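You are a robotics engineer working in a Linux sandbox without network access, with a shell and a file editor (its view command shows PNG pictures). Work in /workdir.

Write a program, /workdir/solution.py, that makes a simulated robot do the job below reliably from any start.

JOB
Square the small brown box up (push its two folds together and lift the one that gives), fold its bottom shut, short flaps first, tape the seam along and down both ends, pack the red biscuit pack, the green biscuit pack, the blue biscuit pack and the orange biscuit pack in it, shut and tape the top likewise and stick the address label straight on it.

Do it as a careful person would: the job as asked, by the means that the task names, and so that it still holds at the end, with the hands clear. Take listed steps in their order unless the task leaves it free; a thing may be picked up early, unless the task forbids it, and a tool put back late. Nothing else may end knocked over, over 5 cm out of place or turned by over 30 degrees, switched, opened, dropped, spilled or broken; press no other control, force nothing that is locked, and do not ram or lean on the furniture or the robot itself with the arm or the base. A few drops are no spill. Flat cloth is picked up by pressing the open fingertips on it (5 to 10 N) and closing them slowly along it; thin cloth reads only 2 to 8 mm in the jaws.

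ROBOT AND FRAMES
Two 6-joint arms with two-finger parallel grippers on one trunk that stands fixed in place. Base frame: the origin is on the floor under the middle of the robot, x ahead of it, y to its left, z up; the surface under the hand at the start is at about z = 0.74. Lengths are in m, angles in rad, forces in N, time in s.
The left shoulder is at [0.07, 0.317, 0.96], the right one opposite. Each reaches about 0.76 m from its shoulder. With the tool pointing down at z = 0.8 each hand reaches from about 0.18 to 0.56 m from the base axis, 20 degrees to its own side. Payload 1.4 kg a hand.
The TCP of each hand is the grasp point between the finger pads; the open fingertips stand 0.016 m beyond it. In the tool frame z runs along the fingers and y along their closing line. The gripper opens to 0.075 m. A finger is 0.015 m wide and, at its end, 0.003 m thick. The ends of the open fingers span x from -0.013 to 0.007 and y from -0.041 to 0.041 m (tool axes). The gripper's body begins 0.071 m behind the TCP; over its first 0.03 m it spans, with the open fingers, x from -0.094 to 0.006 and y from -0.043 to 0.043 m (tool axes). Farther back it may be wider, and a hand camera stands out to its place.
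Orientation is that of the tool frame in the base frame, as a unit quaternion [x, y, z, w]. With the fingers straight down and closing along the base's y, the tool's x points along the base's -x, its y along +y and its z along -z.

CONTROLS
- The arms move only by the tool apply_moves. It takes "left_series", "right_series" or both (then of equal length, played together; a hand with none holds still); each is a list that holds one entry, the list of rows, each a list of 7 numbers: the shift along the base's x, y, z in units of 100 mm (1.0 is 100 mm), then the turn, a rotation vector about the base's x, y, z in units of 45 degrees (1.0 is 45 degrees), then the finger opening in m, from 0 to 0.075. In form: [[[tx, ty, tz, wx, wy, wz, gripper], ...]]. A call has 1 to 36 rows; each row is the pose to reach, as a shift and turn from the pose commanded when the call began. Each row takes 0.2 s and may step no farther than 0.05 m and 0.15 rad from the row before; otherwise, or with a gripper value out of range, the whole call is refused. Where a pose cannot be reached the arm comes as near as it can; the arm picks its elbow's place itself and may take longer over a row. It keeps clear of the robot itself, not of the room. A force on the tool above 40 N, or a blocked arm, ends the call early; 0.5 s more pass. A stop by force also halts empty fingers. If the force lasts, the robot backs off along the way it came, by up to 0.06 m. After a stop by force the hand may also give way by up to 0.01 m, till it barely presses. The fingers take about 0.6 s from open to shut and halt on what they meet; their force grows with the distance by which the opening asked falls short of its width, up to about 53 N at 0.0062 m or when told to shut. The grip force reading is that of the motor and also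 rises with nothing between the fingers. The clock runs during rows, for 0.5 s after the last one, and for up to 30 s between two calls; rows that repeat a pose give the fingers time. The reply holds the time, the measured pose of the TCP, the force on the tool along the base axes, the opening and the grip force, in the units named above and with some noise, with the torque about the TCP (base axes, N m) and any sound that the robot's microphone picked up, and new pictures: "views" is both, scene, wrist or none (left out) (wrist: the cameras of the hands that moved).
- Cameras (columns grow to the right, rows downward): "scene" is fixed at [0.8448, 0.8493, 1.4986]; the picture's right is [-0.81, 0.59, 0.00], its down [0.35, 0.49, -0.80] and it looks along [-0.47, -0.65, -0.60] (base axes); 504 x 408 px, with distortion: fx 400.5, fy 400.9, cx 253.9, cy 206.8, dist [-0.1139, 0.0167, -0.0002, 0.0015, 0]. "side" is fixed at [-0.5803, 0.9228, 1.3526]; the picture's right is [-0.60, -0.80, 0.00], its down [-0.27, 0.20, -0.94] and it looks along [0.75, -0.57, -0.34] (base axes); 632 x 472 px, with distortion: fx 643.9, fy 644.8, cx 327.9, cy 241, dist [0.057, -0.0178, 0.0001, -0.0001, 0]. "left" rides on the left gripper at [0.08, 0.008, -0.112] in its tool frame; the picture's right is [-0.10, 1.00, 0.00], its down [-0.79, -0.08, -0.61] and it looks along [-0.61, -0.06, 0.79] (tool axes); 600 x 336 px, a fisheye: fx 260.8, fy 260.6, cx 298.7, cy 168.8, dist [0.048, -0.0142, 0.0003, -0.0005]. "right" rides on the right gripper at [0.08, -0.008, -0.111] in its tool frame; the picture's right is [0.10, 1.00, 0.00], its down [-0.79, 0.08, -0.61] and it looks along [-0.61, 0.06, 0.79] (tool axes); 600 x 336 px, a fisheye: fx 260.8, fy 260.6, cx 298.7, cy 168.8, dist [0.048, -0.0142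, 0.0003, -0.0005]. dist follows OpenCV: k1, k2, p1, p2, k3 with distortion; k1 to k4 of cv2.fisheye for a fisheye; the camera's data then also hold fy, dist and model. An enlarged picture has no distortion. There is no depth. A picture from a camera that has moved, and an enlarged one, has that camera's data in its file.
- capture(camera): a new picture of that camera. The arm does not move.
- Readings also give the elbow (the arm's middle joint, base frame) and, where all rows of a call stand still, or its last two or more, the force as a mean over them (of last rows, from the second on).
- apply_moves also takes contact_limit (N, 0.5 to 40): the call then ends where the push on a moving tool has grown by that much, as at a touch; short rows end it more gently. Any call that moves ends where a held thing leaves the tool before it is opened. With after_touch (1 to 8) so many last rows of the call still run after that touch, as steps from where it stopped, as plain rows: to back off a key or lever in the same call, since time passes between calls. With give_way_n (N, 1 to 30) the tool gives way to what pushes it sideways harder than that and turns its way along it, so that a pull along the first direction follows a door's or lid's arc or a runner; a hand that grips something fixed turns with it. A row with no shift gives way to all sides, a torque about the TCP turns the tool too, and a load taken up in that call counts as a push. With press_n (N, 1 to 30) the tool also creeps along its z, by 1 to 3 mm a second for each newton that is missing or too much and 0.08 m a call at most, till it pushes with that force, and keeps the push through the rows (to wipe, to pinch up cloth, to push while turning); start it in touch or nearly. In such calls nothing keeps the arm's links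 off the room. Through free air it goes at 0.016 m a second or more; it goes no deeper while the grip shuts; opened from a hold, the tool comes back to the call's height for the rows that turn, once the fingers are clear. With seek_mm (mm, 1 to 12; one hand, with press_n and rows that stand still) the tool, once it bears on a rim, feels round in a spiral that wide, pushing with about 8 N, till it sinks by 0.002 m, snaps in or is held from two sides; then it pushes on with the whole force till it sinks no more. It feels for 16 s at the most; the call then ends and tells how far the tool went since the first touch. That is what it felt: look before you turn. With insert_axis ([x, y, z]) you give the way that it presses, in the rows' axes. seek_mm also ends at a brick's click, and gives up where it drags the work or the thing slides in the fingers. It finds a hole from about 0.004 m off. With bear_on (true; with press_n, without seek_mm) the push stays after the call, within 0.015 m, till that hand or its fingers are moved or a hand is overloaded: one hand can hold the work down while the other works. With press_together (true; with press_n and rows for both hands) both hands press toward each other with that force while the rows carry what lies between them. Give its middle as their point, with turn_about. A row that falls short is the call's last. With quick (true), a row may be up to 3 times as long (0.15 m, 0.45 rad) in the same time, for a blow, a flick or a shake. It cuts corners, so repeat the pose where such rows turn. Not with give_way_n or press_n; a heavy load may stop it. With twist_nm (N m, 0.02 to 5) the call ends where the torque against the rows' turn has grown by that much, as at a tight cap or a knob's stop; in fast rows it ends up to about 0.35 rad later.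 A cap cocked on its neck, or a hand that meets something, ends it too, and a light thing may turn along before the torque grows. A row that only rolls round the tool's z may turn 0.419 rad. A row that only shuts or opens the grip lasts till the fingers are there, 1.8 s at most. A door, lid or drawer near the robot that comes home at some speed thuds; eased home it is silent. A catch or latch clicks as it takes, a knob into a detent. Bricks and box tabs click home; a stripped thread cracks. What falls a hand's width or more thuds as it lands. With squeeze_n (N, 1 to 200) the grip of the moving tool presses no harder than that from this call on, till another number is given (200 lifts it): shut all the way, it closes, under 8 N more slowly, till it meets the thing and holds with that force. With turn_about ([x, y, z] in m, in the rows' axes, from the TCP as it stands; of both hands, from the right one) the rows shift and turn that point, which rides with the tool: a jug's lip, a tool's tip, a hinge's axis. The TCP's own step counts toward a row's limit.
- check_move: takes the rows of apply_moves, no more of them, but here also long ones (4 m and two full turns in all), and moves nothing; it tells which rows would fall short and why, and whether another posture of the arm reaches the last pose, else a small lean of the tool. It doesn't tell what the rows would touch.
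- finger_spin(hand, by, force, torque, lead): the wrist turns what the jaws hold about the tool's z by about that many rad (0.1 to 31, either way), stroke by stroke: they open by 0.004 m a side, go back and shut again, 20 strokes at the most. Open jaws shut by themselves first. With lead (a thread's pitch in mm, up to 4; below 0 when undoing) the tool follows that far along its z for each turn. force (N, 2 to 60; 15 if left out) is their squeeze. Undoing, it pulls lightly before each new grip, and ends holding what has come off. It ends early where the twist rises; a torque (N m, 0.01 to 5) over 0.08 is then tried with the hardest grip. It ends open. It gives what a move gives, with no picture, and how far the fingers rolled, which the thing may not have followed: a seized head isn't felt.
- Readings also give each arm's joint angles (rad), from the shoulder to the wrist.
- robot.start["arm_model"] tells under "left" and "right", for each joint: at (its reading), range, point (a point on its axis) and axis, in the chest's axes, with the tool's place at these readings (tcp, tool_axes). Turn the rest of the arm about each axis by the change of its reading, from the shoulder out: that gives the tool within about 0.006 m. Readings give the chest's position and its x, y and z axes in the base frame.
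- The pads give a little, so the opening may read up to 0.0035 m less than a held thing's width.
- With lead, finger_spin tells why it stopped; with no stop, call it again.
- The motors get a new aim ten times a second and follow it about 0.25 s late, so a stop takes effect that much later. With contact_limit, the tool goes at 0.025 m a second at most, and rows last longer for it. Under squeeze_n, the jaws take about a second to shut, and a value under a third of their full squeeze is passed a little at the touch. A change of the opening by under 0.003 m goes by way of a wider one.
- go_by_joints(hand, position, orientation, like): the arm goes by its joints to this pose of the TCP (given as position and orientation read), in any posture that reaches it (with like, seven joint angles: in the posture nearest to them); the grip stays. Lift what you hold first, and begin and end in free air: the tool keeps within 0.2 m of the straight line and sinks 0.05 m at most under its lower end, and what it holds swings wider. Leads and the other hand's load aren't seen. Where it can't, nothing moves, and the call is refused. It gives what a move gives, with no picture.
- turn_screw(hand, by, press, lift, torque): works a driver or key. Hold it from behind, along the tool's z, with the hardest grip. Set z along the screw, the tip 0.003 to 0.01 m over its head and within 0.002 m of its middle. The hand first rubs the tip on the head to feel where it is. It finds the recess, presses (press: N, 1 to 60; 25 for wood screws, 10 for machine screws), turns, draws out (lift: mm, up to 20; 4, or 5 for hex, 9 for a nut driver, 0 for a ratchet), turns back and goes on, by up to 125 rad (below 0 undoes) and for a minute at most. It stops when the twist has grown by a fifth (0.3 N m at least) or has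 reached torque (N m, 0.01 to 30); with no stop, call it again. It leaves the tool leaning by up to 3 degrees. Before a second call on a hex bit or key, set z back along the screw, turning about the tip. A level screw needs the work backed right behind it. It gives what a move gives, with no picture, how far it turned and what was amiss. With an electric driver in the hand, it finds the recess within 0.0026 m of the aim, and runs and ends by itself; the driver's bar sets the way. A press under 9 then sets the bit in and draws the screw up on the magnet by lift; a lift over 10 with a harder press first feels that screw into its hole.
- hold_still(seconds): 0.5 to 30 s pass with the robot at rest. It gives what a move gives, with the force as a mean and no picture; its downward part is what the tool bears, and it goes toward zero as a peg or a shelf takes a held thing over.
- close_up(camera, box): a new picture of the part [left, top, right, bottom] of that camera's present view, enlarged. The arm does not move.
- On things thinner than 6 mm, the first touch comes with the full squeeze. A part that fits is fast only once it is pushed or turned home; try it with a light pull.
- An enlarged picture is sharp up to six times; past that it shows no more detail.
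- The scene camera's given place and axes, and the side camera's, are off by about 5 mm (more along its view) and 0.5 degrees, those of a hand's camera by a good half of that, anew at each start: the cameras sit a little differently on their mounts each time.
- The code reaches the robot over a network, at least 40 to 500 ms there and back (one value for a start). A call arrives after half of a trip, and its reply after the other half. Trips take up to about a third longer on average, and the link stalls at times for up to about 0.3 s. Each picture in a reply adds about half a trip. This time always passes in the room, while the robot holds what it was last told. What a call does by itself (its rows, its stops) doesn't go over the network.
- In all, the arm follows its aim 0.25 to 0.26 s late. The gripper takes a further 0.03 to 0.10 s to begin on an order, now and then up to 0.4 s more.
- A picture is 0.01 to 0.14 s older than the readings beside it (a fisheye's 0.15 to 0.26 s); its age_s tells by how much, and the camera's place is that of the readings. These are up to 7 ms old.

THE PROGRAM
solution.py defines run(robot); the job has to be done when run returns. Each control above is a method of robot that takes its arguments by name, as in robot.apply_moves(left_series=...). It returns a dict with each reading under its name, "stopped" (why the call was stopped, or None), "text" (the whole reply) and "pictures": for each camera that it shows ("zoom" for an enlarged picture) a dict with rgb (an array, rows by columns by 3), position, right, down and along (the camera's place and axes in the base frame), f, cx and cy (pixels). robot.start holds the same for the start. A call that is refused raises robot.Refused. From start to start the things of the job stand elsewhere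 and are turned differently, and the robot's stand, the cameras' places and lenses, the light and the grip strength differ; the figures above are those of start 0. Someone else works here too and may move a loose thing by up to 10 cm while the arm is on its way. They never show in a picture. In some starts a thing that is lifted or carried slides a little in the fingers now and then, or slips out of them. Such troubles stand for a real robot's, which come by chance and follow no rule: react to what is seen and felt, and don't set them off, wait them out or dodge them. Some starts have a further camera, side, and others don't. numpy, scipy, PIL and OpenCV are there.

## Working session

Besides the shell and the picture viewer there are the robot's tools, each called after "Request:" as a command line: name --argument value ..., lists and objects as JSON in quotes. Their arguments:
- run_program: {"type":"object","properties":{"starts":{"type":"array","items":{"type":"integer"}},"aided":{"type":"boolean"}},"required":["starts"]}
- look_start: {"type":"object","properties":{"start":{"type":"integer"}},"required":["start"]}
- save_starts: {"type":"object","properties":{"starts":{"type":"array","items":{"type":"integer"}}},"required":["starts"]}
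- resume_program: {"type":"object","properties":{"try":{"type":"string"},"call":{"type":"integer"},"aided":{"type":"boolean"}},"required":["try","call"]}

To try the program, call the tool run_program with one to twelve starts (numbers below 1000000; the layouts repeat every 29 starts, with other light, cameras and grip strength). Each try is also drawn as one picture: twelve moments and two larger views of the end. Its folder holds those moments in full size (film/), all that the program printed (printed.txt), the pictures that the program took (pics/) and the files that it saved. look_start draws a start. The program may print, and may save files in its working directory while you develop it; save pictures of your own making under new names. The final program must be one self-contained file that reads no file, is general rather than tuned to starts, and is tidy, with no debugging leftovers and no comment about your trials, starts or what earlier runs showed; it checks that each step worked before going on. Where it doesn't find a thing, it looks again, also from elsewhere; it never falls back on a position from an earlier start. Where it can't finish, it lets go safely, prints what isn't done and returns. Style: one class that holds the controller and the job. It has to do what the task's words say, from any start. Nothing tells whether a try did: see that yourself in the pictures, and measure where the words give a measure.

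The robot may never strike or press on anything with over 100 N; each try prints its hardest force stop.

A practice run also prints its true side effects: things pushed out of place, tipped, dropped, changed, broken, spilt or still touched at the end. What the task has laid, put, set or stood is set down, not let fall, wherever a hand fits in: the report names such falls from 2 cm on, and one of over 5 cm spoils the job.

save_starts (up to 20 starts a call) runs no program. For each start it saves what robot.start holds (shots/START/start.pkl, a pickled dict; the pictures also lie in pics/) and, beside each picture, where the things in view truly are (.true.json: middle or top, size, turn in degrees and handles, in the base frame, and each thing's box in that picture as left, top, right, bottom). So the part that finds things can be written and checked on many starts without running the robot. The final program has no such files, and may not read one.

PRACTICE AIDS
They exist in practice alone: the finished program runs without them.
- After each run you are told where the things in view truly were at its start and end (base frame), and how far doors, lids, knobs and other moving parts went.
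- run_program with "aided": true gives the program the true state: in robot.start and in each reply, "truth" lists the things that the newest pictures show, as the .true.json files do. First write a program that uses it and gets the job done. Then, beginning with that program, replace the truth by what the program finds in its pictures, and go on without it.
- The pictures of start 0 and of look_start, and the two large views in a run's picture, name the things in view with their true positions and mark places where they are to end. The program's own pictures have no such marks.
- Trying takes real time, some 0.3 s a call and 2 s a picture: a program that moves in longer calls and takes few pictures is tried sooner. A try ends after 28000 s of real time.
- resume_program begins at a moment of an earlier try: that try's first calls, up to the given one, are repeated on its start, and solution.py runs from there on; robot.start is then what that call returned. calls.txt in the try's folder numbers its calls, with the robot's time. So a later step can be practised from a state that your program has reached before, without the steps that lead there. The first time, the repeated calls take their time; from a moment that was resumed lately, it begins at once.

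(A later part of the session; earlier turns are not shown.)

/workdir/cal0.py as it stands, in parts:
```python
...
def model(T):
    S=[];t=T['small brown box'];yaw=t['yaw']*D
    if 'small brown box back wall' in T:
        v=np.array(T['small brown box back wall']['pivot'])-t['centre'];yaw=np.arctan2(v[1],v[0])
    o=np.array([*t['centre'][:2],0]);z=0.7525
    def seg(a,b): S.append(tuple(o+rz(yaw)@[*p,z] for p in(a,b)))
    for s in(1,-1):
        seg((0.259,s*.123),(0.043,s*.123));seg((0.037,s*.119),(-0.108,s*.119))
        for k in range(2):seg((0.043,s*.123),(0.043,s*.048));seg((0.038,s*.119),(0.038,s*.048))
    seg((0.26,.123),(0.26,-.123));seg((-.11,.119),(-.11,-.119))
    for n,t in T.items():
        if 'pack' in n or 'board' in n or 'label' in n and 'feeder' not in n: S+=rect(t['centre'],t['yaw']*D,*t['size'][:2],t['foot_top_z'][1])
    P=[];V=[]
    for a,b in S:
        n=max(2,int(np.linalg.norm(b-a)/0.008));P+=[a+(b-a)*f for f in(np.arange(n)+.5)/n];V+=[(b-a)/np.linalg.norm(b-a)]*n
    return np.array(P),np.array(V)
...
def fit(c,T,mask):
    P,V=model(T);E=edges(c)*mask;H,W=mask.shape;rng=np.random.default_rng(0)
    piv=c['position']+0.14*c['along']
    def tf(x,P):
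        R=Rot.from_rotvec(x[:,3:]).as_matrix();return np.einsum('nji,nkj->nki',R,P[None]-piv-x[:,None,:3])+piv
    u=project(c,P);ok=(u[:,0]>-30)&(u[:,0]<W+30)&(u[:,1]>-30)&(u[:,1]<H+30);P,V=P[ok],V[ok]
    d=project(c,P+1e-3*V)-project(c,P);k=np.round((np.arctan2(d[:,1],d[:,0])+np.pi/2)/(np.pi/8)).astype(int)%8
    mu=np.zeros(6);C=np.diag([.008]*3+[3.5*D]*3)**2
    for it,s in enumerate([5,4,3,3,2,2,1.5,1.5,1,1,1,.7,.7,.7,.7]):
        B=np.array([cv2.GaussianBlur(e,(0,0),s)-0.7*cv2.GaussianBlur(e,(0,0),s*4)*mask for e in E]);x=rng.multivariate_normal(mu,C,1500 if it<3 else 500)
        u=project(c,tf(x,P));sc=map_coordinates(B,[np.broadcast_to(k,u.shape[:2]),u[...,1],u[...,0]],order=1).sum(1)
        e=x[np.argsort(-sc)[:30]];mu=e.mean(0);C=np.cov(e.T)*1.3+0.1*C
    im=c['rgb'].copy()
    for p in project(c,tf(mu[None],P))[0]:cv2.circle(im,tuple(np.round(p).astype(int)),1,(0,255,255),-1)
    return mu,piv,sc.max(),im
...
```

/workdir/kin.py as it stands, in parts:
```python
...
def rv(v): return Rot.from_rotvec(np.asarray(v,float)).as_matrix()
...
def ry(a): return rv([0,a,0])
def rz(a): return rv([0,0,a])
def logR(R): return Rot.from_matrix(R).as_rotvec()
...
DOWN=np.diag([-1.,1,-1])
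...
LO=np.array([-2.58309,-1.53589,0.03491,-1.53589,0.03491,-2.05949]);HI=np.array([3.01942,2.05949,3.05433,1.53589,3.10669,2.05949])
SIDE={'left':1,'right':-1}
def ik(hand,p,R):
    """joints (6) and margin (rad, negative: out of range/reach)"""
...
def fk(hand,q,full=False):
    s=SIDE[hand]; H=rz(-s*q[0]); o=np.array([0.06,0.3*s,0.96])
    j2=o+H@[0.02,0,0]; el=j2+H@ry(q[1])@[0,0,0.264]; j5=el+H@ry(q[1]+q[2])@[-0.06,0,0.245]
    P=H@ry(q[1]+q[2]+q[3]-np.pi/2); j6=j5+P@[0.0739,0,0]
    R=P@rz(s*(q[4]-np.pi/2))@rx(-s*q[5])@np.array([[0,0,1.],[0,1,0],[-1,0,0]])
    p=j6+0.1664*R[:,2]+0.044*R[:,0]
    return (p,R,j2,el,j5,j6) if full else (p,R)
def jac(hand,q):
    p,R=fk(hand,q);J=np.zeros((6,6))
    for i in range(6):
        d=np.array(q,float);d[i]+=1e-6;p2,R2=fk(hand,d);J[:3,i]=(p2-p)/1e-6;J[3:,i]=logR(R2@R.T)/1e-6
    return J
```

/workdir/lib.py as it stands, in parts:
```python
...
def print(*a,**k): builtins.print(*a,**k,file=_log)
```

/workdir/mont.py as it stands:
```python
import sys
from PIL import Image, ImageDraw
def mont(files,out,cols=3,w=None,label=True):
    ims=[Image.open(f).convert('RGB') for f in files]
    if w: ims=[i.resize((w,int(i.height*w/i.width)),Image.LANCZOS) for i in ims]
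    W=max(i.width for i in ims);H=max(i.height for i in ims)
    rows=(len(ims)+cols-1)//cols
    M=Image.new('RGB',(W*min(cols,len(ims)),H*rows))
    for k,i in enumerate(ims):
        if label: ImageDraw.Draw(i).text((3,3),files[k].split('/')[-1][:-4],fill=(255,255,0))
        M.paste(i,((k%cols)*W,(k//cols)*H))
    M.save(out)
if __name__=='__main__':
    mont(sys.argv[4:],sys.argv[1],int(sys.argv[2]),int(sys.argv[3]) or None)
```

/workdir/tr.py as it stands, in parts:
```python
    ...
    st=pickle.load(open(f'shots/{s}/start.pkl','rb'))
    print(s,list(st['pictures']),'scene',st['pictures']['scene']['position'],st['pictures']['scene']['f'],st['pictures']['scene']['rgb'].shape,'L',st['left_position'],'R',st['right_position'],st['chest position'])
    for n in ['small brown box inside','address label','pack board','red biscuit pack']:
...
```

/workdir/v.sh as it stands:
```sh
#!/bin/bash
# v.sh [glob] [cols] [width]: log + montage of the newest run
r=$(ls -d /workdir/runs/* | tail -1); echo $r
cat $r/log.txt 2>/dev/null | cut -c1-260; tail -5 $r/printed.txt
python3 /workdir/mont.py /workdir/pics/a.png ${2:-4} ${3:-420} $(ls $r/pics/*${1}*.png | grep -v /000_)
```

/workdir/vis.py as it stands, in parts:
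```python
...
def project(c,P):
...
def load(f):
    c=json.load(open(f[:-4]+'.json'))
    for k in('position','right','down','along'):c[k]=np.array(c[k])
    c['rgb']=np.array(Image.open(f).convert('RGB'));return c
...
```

View /workdir/pics/a.png

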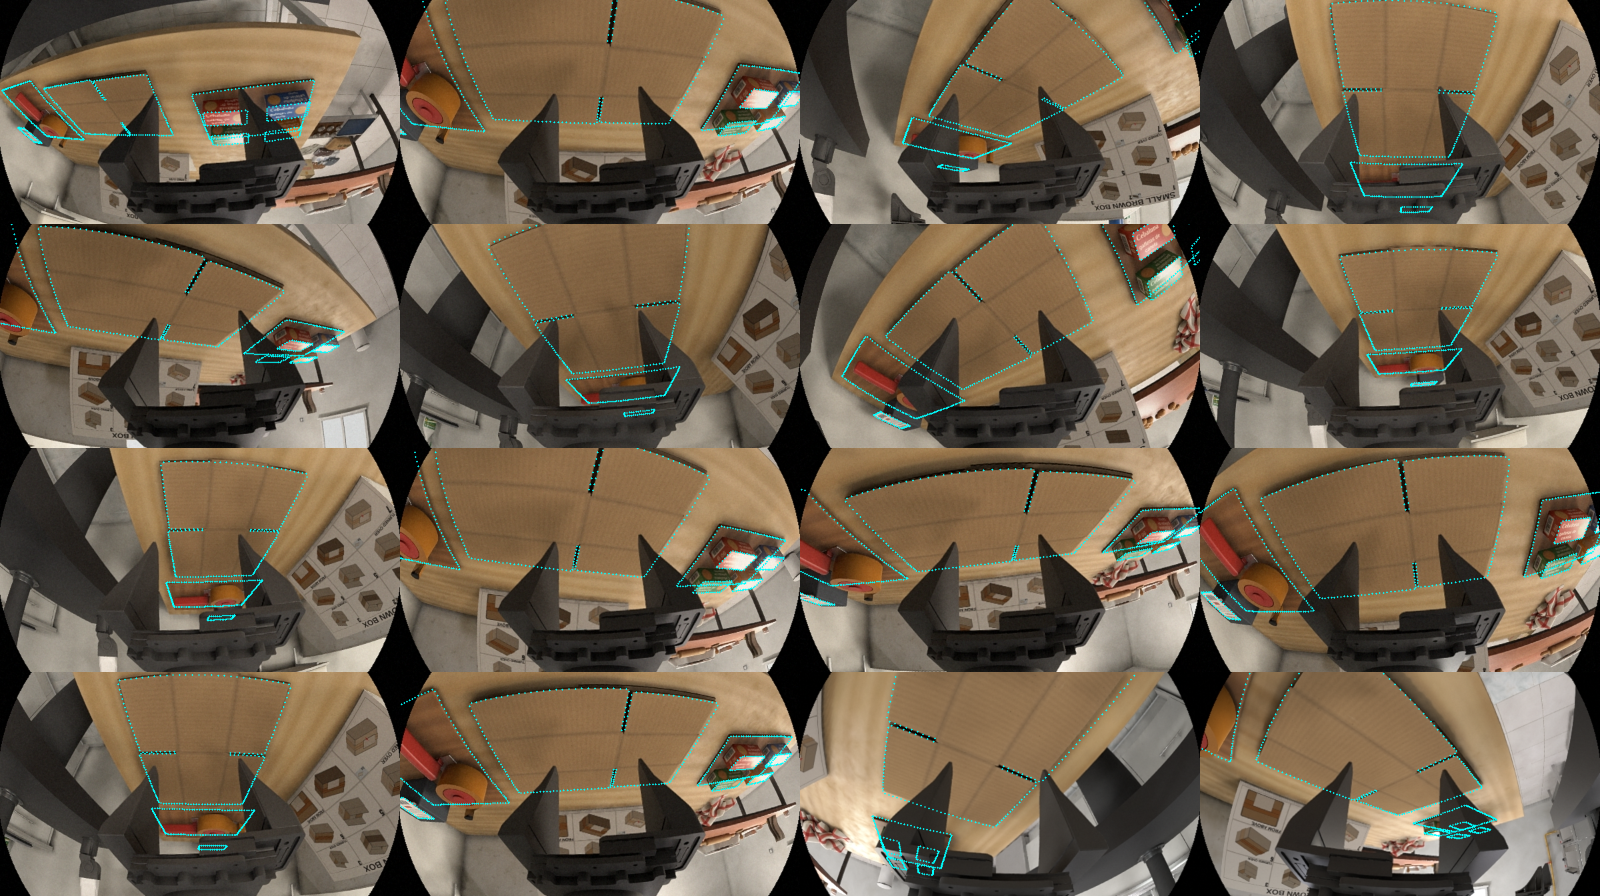

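```bash
cd /workdir; python3 - <<'E'
from kin import *
import pickle
from scipy.optimize import least_squares
np.set_printoptions(precision=1,suppress=True,linewidth=200)
data=pickle.load(open('cal0.pkl','rb'))
for run in sorted({d[0] for d in data}):
  for h in SIDE:
    r=[d for d in data if d[0]==run and d[1]==h and d[5]>75]
    for mode in ('joints','joints+mount'):
        A=[];y=[]
        for _,_,q,dt,w,e in r:
            J=jac(h,q);R=fk(h,q)[1];M=np.zeros((6,6));M[:3,:3]=R;M[3:,3:]=R
            Wt=np.diag([1/.002]*3+[1/(.3*D)]*3)
            A.append(Wt@np.c_[J,M]);y.append(Wt@np.r_[dt,w])
        A=np.vstack(A);y=np.concatenate(y)
        pr=np.r_[[3*D]*6,[1e-5]*3,[1e-5]*3] if mode=='joints' else np.r_[[3*D]*6,[.003]*3,[.5*D]*3]
        o=least_squares(lambda x:np.r_[A@(x*pr)-y,x],np.zeros(12),loss='soft_l1');x=o.x*pr
        res=(A@x-y).reshape(-1,6)*np.r_[[2]*3,[.3]*3]
        print(run,h,mode,'dq',x[:6]/D,'mount',x[6:9]*1000,x[9:]/D,'rms',np.sqrt((res**2).mean(0)))
E
```

```text
runs/006_start1 left joints dq [ 0.  -0.3 -1.6  3.4  1.   0.9] mount [ 0.  0. -0.] [ 0. -0. -0.] rms [3.7 4.5 2.2 0.5 0.2 0.3]
runs/006_start1 left joints+mount dq [-0.2  0.7 -1.6  2.4  1.   0.6] mount [ 3.1  1.4 -7.9] [ 0.1 -0.1 -0. ] rms [1.3 1.7 2.5 0.5 0.2 0.3]
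runs/006_start1 right joints dq [-1.6  3.3 -2.5  3.6 -1.4 -4.3] mount [-0.  0.  0.] [-0. -0. -0.] rms [4.8 4.2 4.5 0.7 0.5 0.4]
runs/006_start1 right joints+mount dq [-1.8  2.3 -1.7  3.9 -1.2 -4.4] mount [-4.8  1.   5.4] [-0.3 -0.1 -0.1] rms [1.7 4.  3.9 0.7 0.5 0.4]
runs/006_start3 left joints dq [ 0.1  0.8 -0.7  1.5  3.1 -1.6] mount [-0.  0.  0.] [-0. -0. -0.] rms [3.  2.7 2.5 0.7 0.3 0.3]
runs/006_start3 left joints+mount dq [ 0.4  0.8 -1.2  2.2  2.8 -1.3] mount [-1.1  3.1  2.9] [-0.2 -0.4 -0. ] rms [2.1 1.6 2.6 0.5 0.3 0.3]
runs/006_start3 right joints dq [-2.2 -0.7  0.5  2.1 -3.4 -4.8] mount [ 0.  0. -0.] [ 0. -0. -0.] rms [2.7 3.7 3.4 0.8 0.6 0.5]
runs/006_start3 right joints+mount dq [-2.4  0.  -0.1  2.3 -3.6 -4.8] mount [ 1.9  0.6 -2.3] [ 0.2 -0.4 -0.1] rms [2.7 2.9 3.5 0.6 0.6 0.5]
```

```bash
cd /workdir
cat > lib.py <<'E'
import numpy as np, json, time, builtins
from kin import *
from vis import *
np.set_printoptions(precision=4,suppress=True,linewidth=200)
_log=open('log.txt','a',buffering=1)
def print(*a,**k): builtins.print(*a,**k,file=_log)
HANDS=('left','right')
FRIC=np.array([.35,1.25,1.0,.7,.6,.8])*D
KP=np.array([80,80,80,20,20,10.])
OFFS={1:{'left':[-0.2,0.7,-1.6,2.4,1,0.6],'right':[-1.8,2.3,-1.7,3.9,-1.2,-4.4]},3:{'left':[0.4,.8,-1.2,2.2,2.8,-1.3],'right':[-2.4,0,-.1,2.3,-3.6,-4.8]}}
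def tool(z,x):
    z=np.asarray(z,float);z=z/np.linalg.norm(z);x=np.asarray(x,float);x=x-z*(x@z);x/=np.linalg.norm(x)
    return np.column_stack([x,np.cross(z,x),z])
def aim(yaw=0,tilt=0,roll=0):
    return rz(yaw*D)@ry(-tilt*D)@DOWN@rz(roll*D)
class Bot:
    def __init__(s,robot,start=None):
        s.r=robot;s.last=robot.start;s.T={}
        s.off={h:np.array(OFFS[start][h])*D if start in OFFS else np.zeros(6) for h in HANDS}
        s.cmd={h:s.read(h) for h in HANDS};s.des={h:s.pose(h) for h in HANDS};s.qd={h:s.q(h) for h in HANDS}
        s.grip={h:min(0.075,s.last[h+'_width']) for h in HANDS};s.sg={h:np.zeros(6) for h in HANDS};s.bias={h:np.zeros(6) for h in HANDS}
        s.force={h:np.zeros(3) for h in HANDS};s.load={h:None for h in HANDS};s.fric=FRIC.copy()
    def save(s):
        import pickle;pickle.dump({k:v for k,v in s.__dict__.items() if k not in('r','last','pic')},open(f'state_{s.n}.pkl','wb'));print('SAVED at call',s.n)
    def restore(s,f):
        import pickle;s.__dict__.update(pickle.load(open(f,'rb')))
    n=0
    def call(s,name,**k):
        r=getattr(s.r,name)(**k);s.n+=1
        if 'left_position' in r:s.last=r
        if r.get('truth'):s.T={t['name']:t for t in r['truth']}
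        s.pic=r;return r
    def read(s,h): return np.array(s.last[h+'_position']),Rot.from_quat(s.last[h+'_orientation']).as_matrix()
    def q(s,h): return np.delete(s.last[h+'_joint angles'],2)
    def pose(s,h): return fk(h,s.q(h)+s.off[h])
    def show(s,tag='',hands=HANDS):
        L=s.last
        for h in hands:
            p,R=s.pose(h);c,C=s.des[h]
            print(f"[{s.n}] {tag} {h[0].upper()} p={p.round(3)} dp={np.round((p-c)*1000).astype(int)} dr={np.round(logR(R@C.T)/D,1)} F={L[h+'_contact_force']} w={L[h+'_width']}",L['stopped'] or '')
    def sync(s,h,p,R):
        q=ik(h,p,R)[0]-s.off[h];P,Q=fk(h,q)
        s.call('go_by_joints',hand=h,position=P.tolist(),orientation=Rot.from_matrix(Q).as_quat().tolist())
        s.cmd[h]=(P,Q);s.des[h]=(np.array(p,float),R);s.qd[h]=q;s.sg[h]=np.zeros(6)
    def move(s,left=None,right=None,step=0.025,rstep=0.08,hold=0,**kw):
        """each: list of (p,R,grip,force) waypoints, None entries keep; both lists in step"""
        W={h:(w if isinstance(w,list) else [w]) for h,w in (('left',left),('right',right)) if w is not None}
        n=max(len(w) for w in W.values())
        path={h:[] for h in W};cur={h:(*s.des[h],s.grip[h],s.force[h]) for h in W}
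        for i in range(n):
            nxt={};k=1
            for h,w in W.items():
                t=tuple(w[min(i,len(w)-1)])+(None,)*3
                nxt[h]=tuple(cur[h][j] if t[j] is None else np.asarray(t[j],float) for j in range(4))
                k=max(k,int(np.ceil(np.linalg.norm(nxt[h][0]-cur[h][0])/step-1e-6)),int(np.ceil(np.linalg.norm(logR(nxt[h][1]@cur[h][1].T))/rstep-1e-6)),int(np.ceil(np.linalg.norm(nxt[h][3]-cur[h][3])/3)))
            for h in W:
                a,b=cur[h],nxt[h];w=logR(b[1]@a[1].T)
                for j in range(1,k+1):
                    f=j/k;path[h].append((a[0]+f*(b[0]-a[0]),rv(f*w)@a[1],a[2]+f*(b[2]-a[2]),a[3]+f*(b[3]-a[3])))
                cur[h]=b
        rows={}
        for h in W:
            path[h]+=[path[h][-1]]*hold;rows[h]=[];worst=(9,None)
            for p,R,g,F in path[h]:
                q,m=ik(h,p,R);J=jac(h,q);q=q-s.off[h]
                s.sg[h]=np.clip(s.sg[h]+(q-s.qd[h])/(0.15*D),-1,1);s.qd[h]=q
                Wr=np.r_[F,0,0,0]
                if s.load[h] is not None: G=np.array([0,0,s.load[h][0]]);Wr=Wr+np.r_[G,np.cross(R@s.load[h][1],G)]
                qc=q+s.fric*s.sg[h]+s.bias[h]+J.T@Wr/KP
                m=min(m,(qc-LO).min(),(HI-qc).min())
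                if m<worst[0]:worst=(m,qc)
                qc=np.clip(qc,LO+.01,HI-.01);qc[2]=max(qc[2],0.33)
                rows[h].append((*fk(h,qc),float(np.clip(g,0,.075))))
            if worst[0]<0.01:print('  !! margin',h,round(worst[0],3),(worst[1]/D).round())
            s.des[h]=cur[h][:2];s.grip[h]=float(cur[h][2]);s.force[h]=cur[h][3]
        out={h:[] for h in W};prev={h:(*s.cmd[h],0) for h in W}
        for i in range(len(rows[h])):
            k=max(int(np.ceil(max(np.linalg.norm(rows[h][i][0]-prev[h][0])/.048,np.linalg.norm(logR(rows[h][i][1]@prev[h][1].T))/.145,1e-3))) for h in W)
            for h in W:
                a,b=prev[h],rows[h][i];w=logR(b[1]@a[1].T)
                out[h]+=[(a[0]+j/k*(b[0]-a[0]),rv(j/k*w)@a[1],b[2]) for j in range(1,k+1)];prev[h]=b
        rows=out;N=len(rows[h]);views=kw.pop('views',None);i=0
        while i<N:
            j=min(N,i+36)
            for h in W:
                for k in range(i,j):
                    if np.linalg.norm(logR(rows[h][k][1]@s.cmd[h][1].T))>2.9: j=k;break
            a=dict(kw)
            if views and j==N:a['views']=views
            for h in W:
                c,C=s.cmd[h]
                a[h+'_series']=[[[*map(float,(p-c)*10),*map(float,logR(R@C.T)/(np.pi/4)),g] for p,R,g in rows[h][i:j]]]
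            L=s.call('apply_moves',**a)
            extra=[l for l in L['text'].split('\n') if not l.startswith(('time','left_','right_','chest','left joints','right joints'))]
            if extra: print('  TEXT',extra)
            for h in W:
                s.cmd[h]=rows[h][j-1][:2]
                with open('joints.jsonl','a') as f: f.write(json.dumps(dict(h=h,t=L['time'],qc=ik(h,*s.cmd[h])[0].tolist(),qd=s.qd[h].tolist(),sg=s.sg[h].tolist(),q=s.q(h).tolist(),F=L[h+'_contact_force'],T=L[h+'_ft_torque'],odd=bool(extra) or j<N))+'\n')
            if L['stopped'] or any('short' in l for l in extra):
                for h in W:s.cmd[h]=s.read(h);s.des[h]=s.pose(h);s.qd[h]=s.q(h)
                return False
            i=j
        return True
    def go(s,h,p=None,R=None,g=None,F=None,**kw): return s.move(**{h:(p,R,g,F)},**kw)
    def angles(s,tag=''):
        t=s.T
        print('   ',tag,' '.join(f"{n[16:].replace(' flap','').replace(' bottom','B').replace(' top','T').replace(' wall','W')}={v['now']:.0f}" for n,v in sorted(t.items()) if 'now' in v),[(v['centre'],v['yaw'],v['tilt']) for n,v in t.items() if n=='small brown box'])
    def cap(s,c): return s.call('capture',camera=c)['pictures'][c]
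    def zoom(s,c,box): return s.call('close_up',camera=c,box=[int(b) for b in box])['pictures']['zoom']
    def look(s,c,P,rad):
        if not hasattr(s,'cams'):s.cams={k:v for k,v in s.r.start['pictures'].items() if k in('scene','side')}
        cam=s.cams[c]
        u=project(cam,np.array([P]))[0];k=cam['f']*rad/np.linalg.norm(np.array(P)-cam['position'])
        H,W=cam['rgb'].shape[:2]
        return s.zoom(c,[max(0,u[0]-k*1.25),max(0,u[1]-k),min(W,u[0]+k*1.25),min(H,u[1]+k)])
E
cat > solution.py <<'E'
import sys,os
sys.path.insert(0,'/workdir')
from lib import *
def run(robot):
    b=Bot(robot,1)
    rng=np.random.default_rng(1)
    b.sync('left',[0.3,0.35,0.95],aim(0,10));b.sync('right',[0.3,-0.3,0.95],aim(0,10));b.show('sync');print(b.last['text'])
    for i in range(40):
        M={}
        for h in HANDS:
            s=SIDE[h]
            while True:
                if i%2: p=b.des[h][0]+rng.normal(0,0.012,3);R=rv(rng.normal(0,.03,3))@b.des[h][1]
                else: p=np.array([rng.uniform(.3,.55),s*rng.uniform(.15,.35),rng.uniform(.9,1.05)]);R=aim(rng.uniform(-50,50),rng.uniform(0,60))
                c,C=b.des[h]
                if min(ik(h,c+f*(p-c),rv(f*logR(R@C.T))@C)[1] for f in np.linspace(0,1,10))>0.15:break
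            M[h]=(p,R)
        b.move(**M)
E
```

```text
(no output)
```

Request:
run_program --starts '[1]'

```text
start 1: the program ran to its end; ended at 84 s after 42 calls; force stops 0; side effects: none; picture: runs/007_start1/film.png
truly, at the start (base frame, m): small brown box middle [0.444, 0.055, 0.742], turned -90.0 degrees; red biscuit pack middle [0.437, 0.325, 0.767], turned 93.0 degrees; small brown box inside top [0.402, 0.055, 0.818], turned -90.0 degrees; green biscuit pack middle [0.532, 0.337, 0.767], turned 96.0 degrees; blue biscuit pack middle [0.418, 0.467, 0.767], turned 99.0 degrees; orange biscuit pack middle [0.513, 0.48, 0.767], turned 102.0 degrees; address label middle [0.5, -0.485, 0.823], turned -90.0 degrees; small brown box back bottom flap middle [0.358, -0.095, 0.751], turned to 0.0 degrees (shut 90.0, open 0.0); small brown box right bottom flap middle [0.362, -0.13, 0.744], turned to -0.0 degrees (shut 90.0, open 0.0); small brown box front bottom flap middle [0.358, 0.055, 0.742], turned to 0.0 degrees (shut 90.0, open 0.0); small brown box left bottom flap middle [0.362, 0.09, 0.748], turned to 0.0 degrees (shut 90.0, open 0.0); small brown box back wall middle [0.445, -0.095, 0.751], turned to 178.0 degrees (shut 90.0, open 0.0); small brown box left wall middle [0.444, 0.09, 0.748], turned to 2.0 degrees (shut 90.0, open 0.0); small brown box back top flap middle [0.531, -0.095, 0.751], turned to 0.0 degrees (shut 90.0, open 0.0); small brown box front top flap middle [0.531, 0.055, 0.742], turned to 0.0 degrees (shut 90.0, open 0.0); small brown box left top flap middle [0.527, 0.09, 0.748], turned to 0.0 degrees (shut 90.0, open 0.0)
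truly, at the end (base frame, m): small brown box middle [0.444, 0.055, 0.742], turned -90.0 degrees; red biscuit pack middle [0.437, 0.325, 0.767], turned 93.0 degrees; small brown box inside top [0.402, 0.055, 0.818], turned -90.0 degrees; green biscuit pack middle [0.532, 0.337, 0.767], turned 96.0 degrees; blue biscuit pack middle [0.418, 0.467, 0.767], turned 99.0 degrees; orange biscuit pack middle [0.513, 0.48, 0.767], turned 102.0 degrees; address label middle [0.5, -0.485, 0.823], turned -90.0 degrees; red tape gun middle [0.454, -0.323, 0.777], turned 5.0 degrees; small brown box left top flap middle [0.527, 0.09, 0.748], turned to 0.0 degrees (shut 90.0, open 0.0); small brown box left wall middle [0.444, 0.09, 0.748], turned to 2.0 degrees (shut 90.0, open 0.0); small brown box front top flap middle [0.531, 0.055, 0.742], turned to 0.0 degrees (shut 90.0, open 0.0); tape board middle [0.455, -0.405, 0.744], turned -90.0 degrees; small brown box left bottom flap middle [0.362, 0.09, 0.748], turned to 0.0 degrees (shut 90.0, open 0.0); label feeder middle [0.526, -0.485, 0.785], turned -90.0 degrees; small brown box front bottom flap middle [0.358, 0.055, 0.742], turned to 0.0 degrees (shut 90.0, open 0.0); small brown box right bottom flap middle [0.362, -0.13, 0.744], turned to -0.0 degrees (shut 90.0, open 0.0)
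truly, parts that move: small brown box back bottom flap turns from 90 (shut) to 0 (open) degrees: 0 at the start, 0 to 0 on the way, 0 at the end; small brown box right bottom flap turns from 90 (shut) to 0 (open) degrees: -0 at the start, -0 to -0 on the way, -0 at the end; small brown box front bottom flap turns from 90 (shut) to 0 (open) degrees: 0 at the start, 0 to 0 on the way, 0 at the end; small brown box left bottom flap turns from 90 (shut) to 0 (open) degrees: 0 at the start, 0 to 0 on the way, 0 at the end; small brown box back wall turns from 90 (shut) to 0 (open) degrees: 178 at the start, 178 to 178 on the way, 178 at the end; small brown box left wall turns from 90 (shut) to 0 (open) degrees: 2 at the start, 2 to 2 on the way, 2 at the end; small brown box back top flap turns from 90 (shut) to 0 (open) degrees: 0 at the start, 0 to 0 on the way, 0 at the end; small brown box front top flap turns from 90 (shut) to 0 (open) degrees: 0 at the start, 0 to 0 on the way, 0 at the end
```

```bash
cd /workdir; cat > jfit.py <<'E'
from kin import *
import json,glob,sys
np.set_printoptions(precision=2,suppress=True,linewidth=200)
rows=[json.loads(l) for l in open(sys.argv[1]+'/joints.jsonl')]
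for h in SIDE:
    r=[x for x in rows if x['h']==h and not x['odd']]
    e=np.array([np.array(x['q'])-x['qd'] for x in r])/D;sg=np.array([x['sg'] for x in r]);dq=np.array([np.array(x['q'])-x['qc'] for x in r])/D
    print(h,'tcp err mm rms',np.sqrt(np.mean([(fk(h,x['q'])[0]-fk(h,x['qd'])[0])**2 for x in r],0))*1000)
    for j in range(6):
        print('  j',j,end=' ')
        for sel in (slice(0,None,2),slice(1,None,2)):
            k=np.polyfit(sg[sel,j],e[sel,j],1);print('slope,off',k,'res',np.std(np.polyval(k,sg[sel,j])-e[sel,j]).round(2),end=' | ')
        print()
    A=[];y=[]
    for x,d in zip(r,dq*D):
        M=np.linalg.inv(jac(h,x['q']).T);A.append(M[:3]*d);y.append(x['F'])
    A=np.vstack(A);y=np.concatenate(y);k=np.linalg.lstsq(A,y,rcond=None)[0];print('  K',k,np.std(A@k-y),np.std(y))
E
head -24 runs/007_start1/log.txt | cut -c1-200| grep -v -e joint -e elbow -e chest -e torque; python3 jfit.py runs/007_start1
```

```text
[2] sync L p=[0.301 0.351 0.95 ] dp=[1 1 0] dr=[ 0.1  0.5 -0.3] F=[5.0, 1.7, 2.0] w=0.075 
[2] sync R p=[ 0.295 -0.296  0.951] dp=[-5  4  1] dr=[ 0.5  2.3 -2.6] F=[3.8, 0.6, 1.8] w=0.075 
time: 2.6
left_position: [0.304, 0.3487, 0.9457]
left_orientation: [0.011, 0.995, -0.005, 0.097]
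left_contact_force: [5.0, 1.7, 2.0]
left_width: 0.075
left_finger_force: 0.1
right_position: [0.3038, -0.2878, 0.9523]
right_orientation: [0.046, 0.993, -0.001, 0.107]
right_contact_force: [3.8, 0.6, 1.8]
right_width: 0.075
right_finger_force: 0.1
left tcp err mm rms [2.54 1.73 3.13]
  j 0 slope,off [ 0.02 -0.02] res 0.09 | slope,off [-0.07 -0.02] res 0.09 | 
  j 1 slope,off [ 0.08 -0.01] res 0.25 | slope,off [0.16 0.08] res 0.32 | 
  j 2 slope,off [-0.28  0.24] res 0.3 | slope,off [-0.04  0.15] res 0.25 | 
  j 3 slope,off [-1.11  0.09] res 0.68 | slope,off [-0.52  0.16] res 0.37 | 
  j 4 slope,off [-0.56  0.  ] res 0.37 | slope,off [-0.46 -0.13] res 0.28 | 
  j 5 slope,off [-0.9  -0.29] res 0.57 | slope,off [-0.34  0.03] res 0.37 | 
  K [34.35 35.62 33.26 -2.41  0.13  2.06] 1.185368046024782 3.9364108722992266
right tcp err mm rms [2.9  1.39 2.94]
  j 0 slope,off [ 0.02 -0.05] res 0.09 | slope,off [0.01 0.  ] res 0.11 | 
  j 1 slope,off [ 0.18 -0.08] res 0.18 | slope,off [0.1  0.01] res 0.24 | 
  j 2 slope,off [-0.1  0.2] res 0.18 | slope,off [-0.22  0.25] res 0.2 | 
  j 3 slope,off [-0.98  0.46] res 0.81 | slope,off [-0.7   0.09] res 0.59 | 
  j 4 slope,off [-0.33 -0.06] res 0.5 | slope,off [-0.32  0.08] res 0.21 | 
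  j 5 slope,off [-0.39 -0.01] res 0.51 | slope,off [-0.04 -0.13] res 0.31 | 
  K [45.67 35.33 33.59 -1.23 -2.97  3.81] 0.9365709526657305 3.824128077817943
```

```bash
cd /workdir; sed -i 's/^FRIC=.*/FRIC=np.array([.35,1.12,1.15,1.35,1.0,1.05])*D/; s/^KP=.*/KP=np.array([80,80,80,10,10,10.])/' lib.py; cat > solution.py <<'E'
import sys,os
sys.path.insert(0,'/workdir')
from lib import *
def run(robot):
    b=Bot(robot,1)
    c=robot.start['pictures']['side']['position'];print(c)
    b.sync('right',[0.3,-0.3,0.95],aim(0,10))
    p=np.array([0.38,0.42,0.92]);v=p-c;v/=np.linalg.norm(v)
    z=np.array([0,0,-1.])+v*v[2];z/=np.linalg.norm(z)
    out=[]
    for x,g in ((np.cross(v,z),0.075),(-np.cross(v,z),0.075),(-v,0.075),(-v,0.0)):
        R=tool(z,x);print(ik('left',p,R))
        if ik('left',p,R)[1]<0.02:continue
        b.sync('left',p,R);b.go('left',p,R,g,hold=4);P,Q=b.pose('left')
        b.look('side',P-0.1*Q[:,2],0.16);b.look('side',P-0.03*Q[:,2],0.07);out.append((P.tolist(),Q.tolist()))
    json.dump(out,open('poses.json','w'))
E
```

```text
(no output)
```

Request:
run_program --starts '[1]'

```text
start 1: the program ran to its end; ended at 1 s after 1 calls; force stops 0; side effects: none; picture: runs/008_start1/film.png
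truly, at the start (base frame, m): small brown box middle [0.444, 0.055, 0.742], turned -90.0 degrees; red biscuit pack middle [0.437, 0.325, 0.767], turned 93.0 degrees; small brown box inside top [0.402, 0.055, 0.818], turned -90.0 degrees; green biscuit pack middle [0.532, 0.337, 0.767], turned 96.0 degrees; blue biscuit pack middle [0.418, 0.467, 0.767], turned 99.0 degrees; orange biscuit pack middle [0.513, 0.48, 0.767], turned 102.0 degrees; address label middle [0.5, -0.485, 0.823], turned -90.0 degrees; small brown box back bottom flap middle [0.358, -0.095, 0.751], turned to 0.0 degrees (shut 90.0, open 0.0); small brown box right bottom flap middle [0.362, -0.13, 0.744], turned to -0.0 degrees (shut 90.0, open 0.0); small brown box front bottom flap middle [0.358, 0.055, 0.742], turned to 0.0 degrees (shut 90.0, open 0.0); small brown box left bottom flap middle [0.362, 0.09, 0.748], turned to 0.0 degrees (shut 90.0, open 0.0); small brown box back wall middle [0.445, -0.095, 0.751], turned to 178.0 degrees (shut 90.0, open 0.0); small brown box left wall middle [0.444, 0.09, 0.748], turned to 2.0 degrees (shut 90.0, open 0.0); small brown box back top flap middle [0.531, -0.095, 0.751], turned to 0.0 degrees (shut 90.0, open 0.0); small brown box front top flap middle [0.531, 0.055, 0.742], turned to 0.0 degrees (shut 90.0, open 0.0); small brown box left top flap middle [0.527, 0.09, 0.748], turned to 0.0 degrees (shut 90.0, open 0.0)
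truly, at the end (base frame, m): small brown box middle [0.444, 0.055, 0.742], turned -90.0 degrees; red biscuit pack middle [0.437, 0.325, 0.767], turned 93.0 degrees; small brown box inside top [0.402, 0.055, 0.818], turned -90.0 degrees; green biscuit pack middle [0.532, 0.337, 0.767], turned 96.0 degrees; blue biscuit pack middle [0.418, 0.467, 0.767], turned 99.0 degrees; orange biscuit pack middle [0.513, 0.48, 0.767], turned 102.0 degrees; address label middle [0.5, -0.485, 0.823], turned -90.0 degrees; red tape gun middle [0.454, -0.323, 0.777], turned 5.0 degrees; small brown box right bottom flap middle [0.362, -0.13, 0.744], turned to -0.0 degrees (shut 90.0, open 0.0); tape board middle [0.455, -0.405, 0.744], turned -90.0 degrees; small brown box back bottom flap middle [0.358, -0.095, 0.751], turned to 0.0 degrees (shut 90.0, open 0.0); small brown box back wall middle [0.445, -0.095, 0.751], turned to 178.0 degrees (shut 90.0, open 0.0); label feeder middle [0.526, -0.485, 0.785], turned -90.0 degrees; small brown box back top flap middle [0.531, -0.095, 0.751], turned to 0.0 degrees (shut 90.0, open 0.0); pack board middle [0.475, 0.402, 0.744], turned 8.0 degrees; small brown box front bottom flap middle [0.358, 0.055, 0.742], turned to 0.0 degrees (shut 90.0, open 0.0)
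truly, parts that move: small brown box back bottom flap turns from 90 (shut) to 0 (open) degrees: 0 at the start, 0 to 0 on the way, 0 at the end; small brown box right bottom flap turns from 90 (shut) to 0 (open) degrees: -0 at the start, -0 to -0 on the way, -0 at the end; small brown box front bottom flap turns from 90 (shut) to 0 (open) degrees: 0 at the start, 0 to 0 on the way, 0 at the end; small brown box left bottom flap turns from 90 (shut) to 0 (open) degrees: 0 at the start, 0 to 0 on the way, 0 at the end; small brown box back wall turns from 90 (shut) to 0 (open) degrees: 178 at the start, 178 to 178 on the way, 178 at the end; small brown box left wall turns from 90 (shut) to 0 (open) degrees: 2 at the start, 2 to 2 on the way, 2 at the end; small brown box back top flap turns from 90 (shut) to 0 (open) degrees: 0 at the start, 0 to 0 on the way, 0 at the end; small brown box front top flap turns from 90 (shut) to 0 (open) degrees: 0 at the start, 0 to 0 on the way, 0 at the end
```

```bash
cd /workdir; cat runs/008*/log.txt; python3 - <<'E'
from vis import *
import glob
fs=sorted(glob.glob('runs/008*/pics/*zoom.png'));ps=json.load(open(glob.glob('runs/008*/poses.json')[0]))
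ims=[]
for i,(P,Q) in enumerate(ps):
    P=np.array(P);Q=np.array(Q);c=load(fs[2*i]);v=P-c['position']
    ax=0 if abs(Q[:,1]@v)>abs(Q[:,0]@v) else 1
    res=0.0005;a=np.arange(-0.14,0.14,res);z=np.arange(-0.27,0.04,res)
    X=P+z[:,None,None]*Q[:,2]+a[None,:,None]*Q[:,ax]
    u=project(c,X).astype(np.float32);o=cv2.remap(c['rgb'],u[...,0],u[...,1],cv2.INTER_CUBIC)
    o=(255*(o/255)**.6).astype(np.uint8)
    for g in np.arange(-0.12,0.14,.04):
        k=int((g+.14)/res);o[::4,k]=(255,0,0);cv2.putText(o,f'{g:.2f}',(k-14,14),0,.4,(255,255,0))
    for g in np.arange(-0.24,0.04,.04):
        k=int((g+.27)/res);o[k,::4]=(255,0,0);cv2.putText(o,f'{g:.2f}',(0,k),0,.4,(255,255,0))
    ims.append(o[:620,:560])
Image.fromarray(np.hstack(ims)).save('pics/a.png')
E
```

```text
[-0.4799  0.8831  1.4034]
(array([-0.1264,  0.5066,  1.5168,  1.5011,  1.8316, -2.1404]), np.float64(-0.0808647250723391))
(array([-0.2959,  0.7345,  1.1439,  1.5984,  1.8913,  0.8355]), np.float64(-0.06248905824127249))
(array([-0.1567,  0.7602,  1.1818,  1.5748,  1.8428, -0.5987]), np.float64(-0.038903988316953075))
(array([-0.1567,  0.7602,  1.1818,  1.5748,  1.8428, -0.5987]), np.float64(-0.038903988316953075))Traceback (most recent call last):
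  File "<stdin>", line 17, in <module>
    return _nx.concatenate(arrs, 1, dtype=dtype, casting=casting)
           ~~~~~~~~~~~~~~~^^^^^^^^^^^^^^^^^^^^^^^^^^^^^^^^^^^^^^^
ValueError: need at least one array to concatenate
```

View /workdir/pics/a.png

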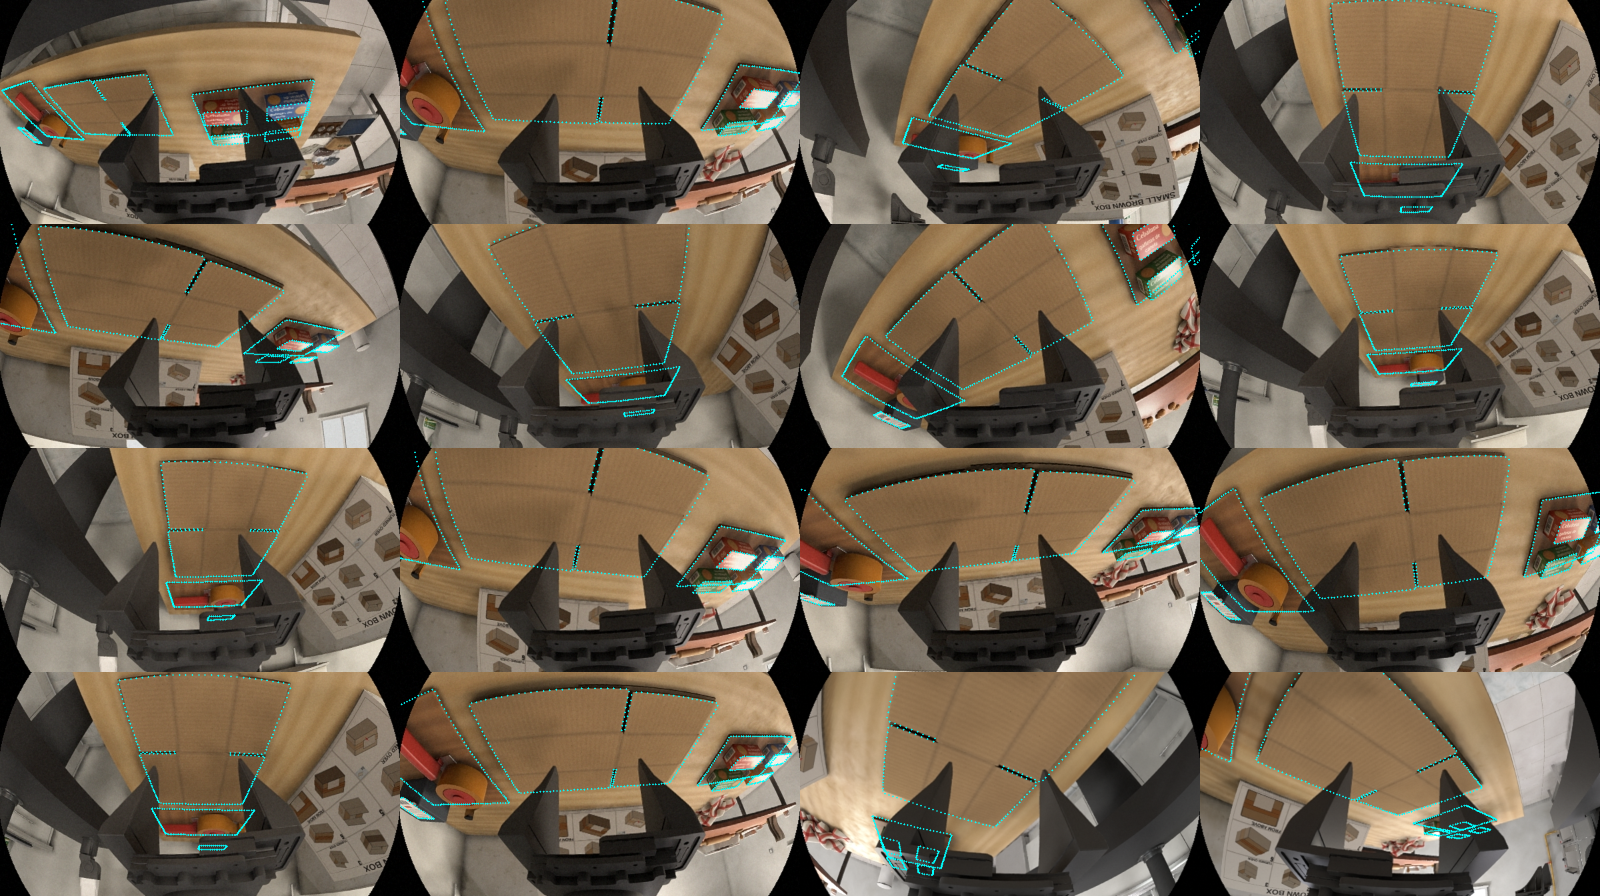

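```bash
cd /workdir; cat > solution.py <<'E'
import sys,os
sys.path.insert(0,'/workdir')
from lib import *
def run(robot):
    b=Bot(robot,1)
    b.sync('right',[0.3,-0.3,0.95],aim(0,10))
    p=np.array([0.32,0.5,0.89]);out=[]
    b.sync('left',p,aim(64,0))
    for yaw,g in ((64,0.075),(-26,0.075),(-26,0.0)):
        b.go('left',p,aim(yaw,0),g,hold=4);P,Q=b.pose('left')
        b.look('side',P-0.1*Q[:,2],0.17);out.append((P.tolist(),Q.tolist()))
    json.dump(out,open('poses.json','w'))
    x=0.444
    RL=aim(-90,45);RR=aim(90,45)
    b.move(left=[([0.3,0.4,0.95],aim(-30,10),.075),([x,0.19,0.85],RL)],right=[([0.35,-0.25,0.95],aim(45,10)),([x,-0.228,0.85],RR)]);b.show('a')
    b.move(left=([x,0.187,0.757],RL),right=([x,-0.228,0.757],RR),step=0.012);b.show('down');b.save()
    b.look('scene',[x,-0.02,0.8],0.22)
    b.move(left=([x,0.185,0.757],RL,None,[0,-1,-3]),right=([x,-0.212,0.757],RR,None,[0,3,0]),step=0.01);b.show('touch')
    b.move(left=(None,None,None,[0,-5,-3]),right=(None,None,None,[0,7,0]),hold=2);b.show('squeeze');b.look('scene',[x,-0.02,0.8],0.22);b.angles()
    for a,F in ((10,6),(20,4),(35,3),(50,2),(70,2),(90,2)):
        p=np.array([x,-0.055-0.155*np.cos(a*D)-0.005,0.752+0.15*np.sin(a*D)])
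        b.go('right',p,RR,F=[0,F,0],step=0.01);b.show(str(a));b.look('scene',[x,-0.02,0.8],0.22);b.angles()
    b.go('right',b.des['right'][0]+[0,-0.1,0.0],F=[0,0,0],step=0.01);b.look('scene',[x,-0.02,0.8],0.22);b.angles('released')
E
cat > hand.py <<'E'
from vis import *
import glob,sys
r=sorted(glob.glob('runs/*'))[-1]
fs=sorted(glob.glob(r+'/pics/*zoom.png'));ps=json.load(open(r+'/poses.json'))
ims=[]
for i,(P,Q) in enumerate(ps):
    P=np.array(P);Q=np.array(Q);c=load(fs[i]);v=P-c['position']
    ax=0 if abs(Q[:,1]@v)>abs(Q[:,0]@v) else 1
    res=0.0005;a=np.arange(-0.14,0.14,res);z=np.arange(-0.27,0.04,res)
    X=P+z[:,None,None]*Q[:,2]+a[None,:,None]*Q[:,ax]
    u=project(c,X).astype(np.float32);o=cv2.remap(c['rgb'],u[...,0],u[...,1],cv2.INTER_CUBIC)
    o=(255*(o/255)**.6).astype(np.uint8)
    for g in np.arange(-0.12,0.14,.04):
        k=int((g+.14)/res);o[::4,k]=(255,0,0);cv2.putText(o,f'{g:.2f}',(k-14,14),0,.4,(255,255,0))
    for g in np.arange(-0.24,0.04,.04):
        k=int((g+.27)/res);o[k,::4]=(255,0,0);cv2.putText(o,f'{g:.2f}',(0,k),0,.4,(255,255,0))
    ims.append(o[:620,:560])
Image.fromarray(np.hstack(ims)).save('pics/b.png')
E
```

```text
(no output)
```

Request:
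run_program --starts '[1]' --aided true

```text
start 1: the program ran to its end; ended at 36 s after 28 calls; force stops 0; side effects: biscuit pack red is still touched; picture: runs/009_start1/film.png
truly, at the start (base frame, m): small brown box middle [0.444, 0.055, 0.742], turned -90.0 degrees; red biscuit pack middle [0.437, 0.325, 0.767], turned 93.0 degrees; small brown box inside top [0.402, 0.055, 0.818], turned -90.0 degrees; green biscuit pack middle [0.532, 0.337, 0.767], turned 96.0 degrees; blue biscuit pack middle [0.418, 0.467, 0.767], turned 99.0 degrees; orange biscuit pack middle [0.513, 0.48, 0.767], turned 102.0 degrees; address label middle [0.5, -0.485, 0.823], turned -90.0 degrees; small brown box back bottom flap middle [0.358, -0.095, 0.751], turned to 0.0 degrees (shut 90.0, open 0.0); small brown box right bottom flap middle [0.362, -0.13, 0.744], turned to -0.0 degrees (shut 90.0, open 0.0); small brown box front bottom flap middle [0.358, 0.055, 0.742], turned to 0.0 degrees (shut 90.0, open 0.0); small brown box left bottom flap middle [0.362, 0.09, 0.748], turned to 0.0 degrees (shut 90.0, open 0.0); small brown box back wall middle [0.445, -0.095, 0.751], turned to 178.0 degrees (shut 90.0, open 0.0); small brown box left wall middle [0.444, 0.09, 0.748], turned to 2.0 degrees (shut 90.0, open 0.0); small brown box back top flap middle [0.531, -0.095, 0.751], turned to 0.0 degrees (shut 90.0, open 0.0); small brown box front top flap middle [0.531, 0.055, 0.742], turned to 0.0 degrees (shut 90.0, open 0.0); small brown box left top flap middle [0.527, 0.09, 0.748], turned to 0.0 degrees (shut 90.0, open 0.0)
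truly, at the end (base frame, m): small brown box middle [0.444, 0.055, 0.742], turned -90.0 degrees; red biscuit pack middle [0.437, 0.324, 0.767], turned 93.0 degrees; small brown box inside top [0.402, 0.055, 0.818], turned -90.0 degrees; green biscuit pack middle [0.532, 0.337, 0.767], turned 96.0 degrees; blue biscuit pack middle [0.418, 0.467, 0.767], turned 99.0 degrees; orange biscuit pack middle [0.513, 0.479, 0.767], turned 102.0 degrees; address label middle [0.5, -0.485, 0.823], turned -90.0 degrees; small brown box left wall middle [0.444, 0.09, 0.748], turned to 2.0 degrees (shut 90.0, open 0.0); small brown box left bottom flap middle [0.362, 0.09, 0.748], turned to 0.0 degrees (shut 90.0, open 0.0); small brown box left top flap middle [0.527, 0.09, 0.748], turned to 0.0 degrees (shut 90.0, open 0.0); small brown box right wall middle [0.445, -0.13, 0.744], turned to 2.0 degrees (shut 90.0, open 0.0); small brown box front bottom flap middle [0.358, 0.055, 0.742], turned to 0.0 degrees (shut 90.0, open 0.0); small brown box back wall middle [0.445, -0.095, 0.751], turned to 178.0 degrees (shut 90.0, open 0.0); small brown box front top flap middle [0.531, 0.055, 0.742], turned to 0.0 degrees (shut 90.0, open 0.0); small brown box right bottom flap middle [0.362, -0.13, 0.744], turned to -0.0 degrees (shut 90.0, open 0.0); small brown box right top flap middle [0.527, -0.13, 0.744], turned to -0.0 degrees (shut 90.0, open 0.0)
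truly, parts that move: small brown box back bottom flap turns from 90 (shut) to 0 (open) degrees: 0 at the start, 0 to 0 on the way, 0 at the end; small brown box right bottom flap turns from 90 (shut) to 0 (open) degrees: -0 at the start, -0 to -0 on the way, -0 at the end; small brown box front bottom flap turns from 90 (shut) to 0 (open) degrees: 0 at the start, 0 to 0 on the way, 0 at the end; small brown box left bottom flap turns from 90 (shut) to 0 (open) degrees: 0 at the start, 0 to 0 on the way, 0 at the end; small brown box back wall turns from 90 (shut) to 0 (open) degrees: 178 at the start, 178 to 178 on the way, 178 at the end; small brown box left wall turns from 90 (shut) to 0 (open) degrees: 2 at the start, 2 to 2 on the way, 2 at the end; small brown box back top flap turns from 90 (shut) to 0 (open) degrees: 0 at the start, 0 to 0 on the way, 0 at the end; small brown box front top flap turns from 90 (shut) to 0 (open) degrees: 0 at the start, 0 to 0 on the way, 0 at the end
```

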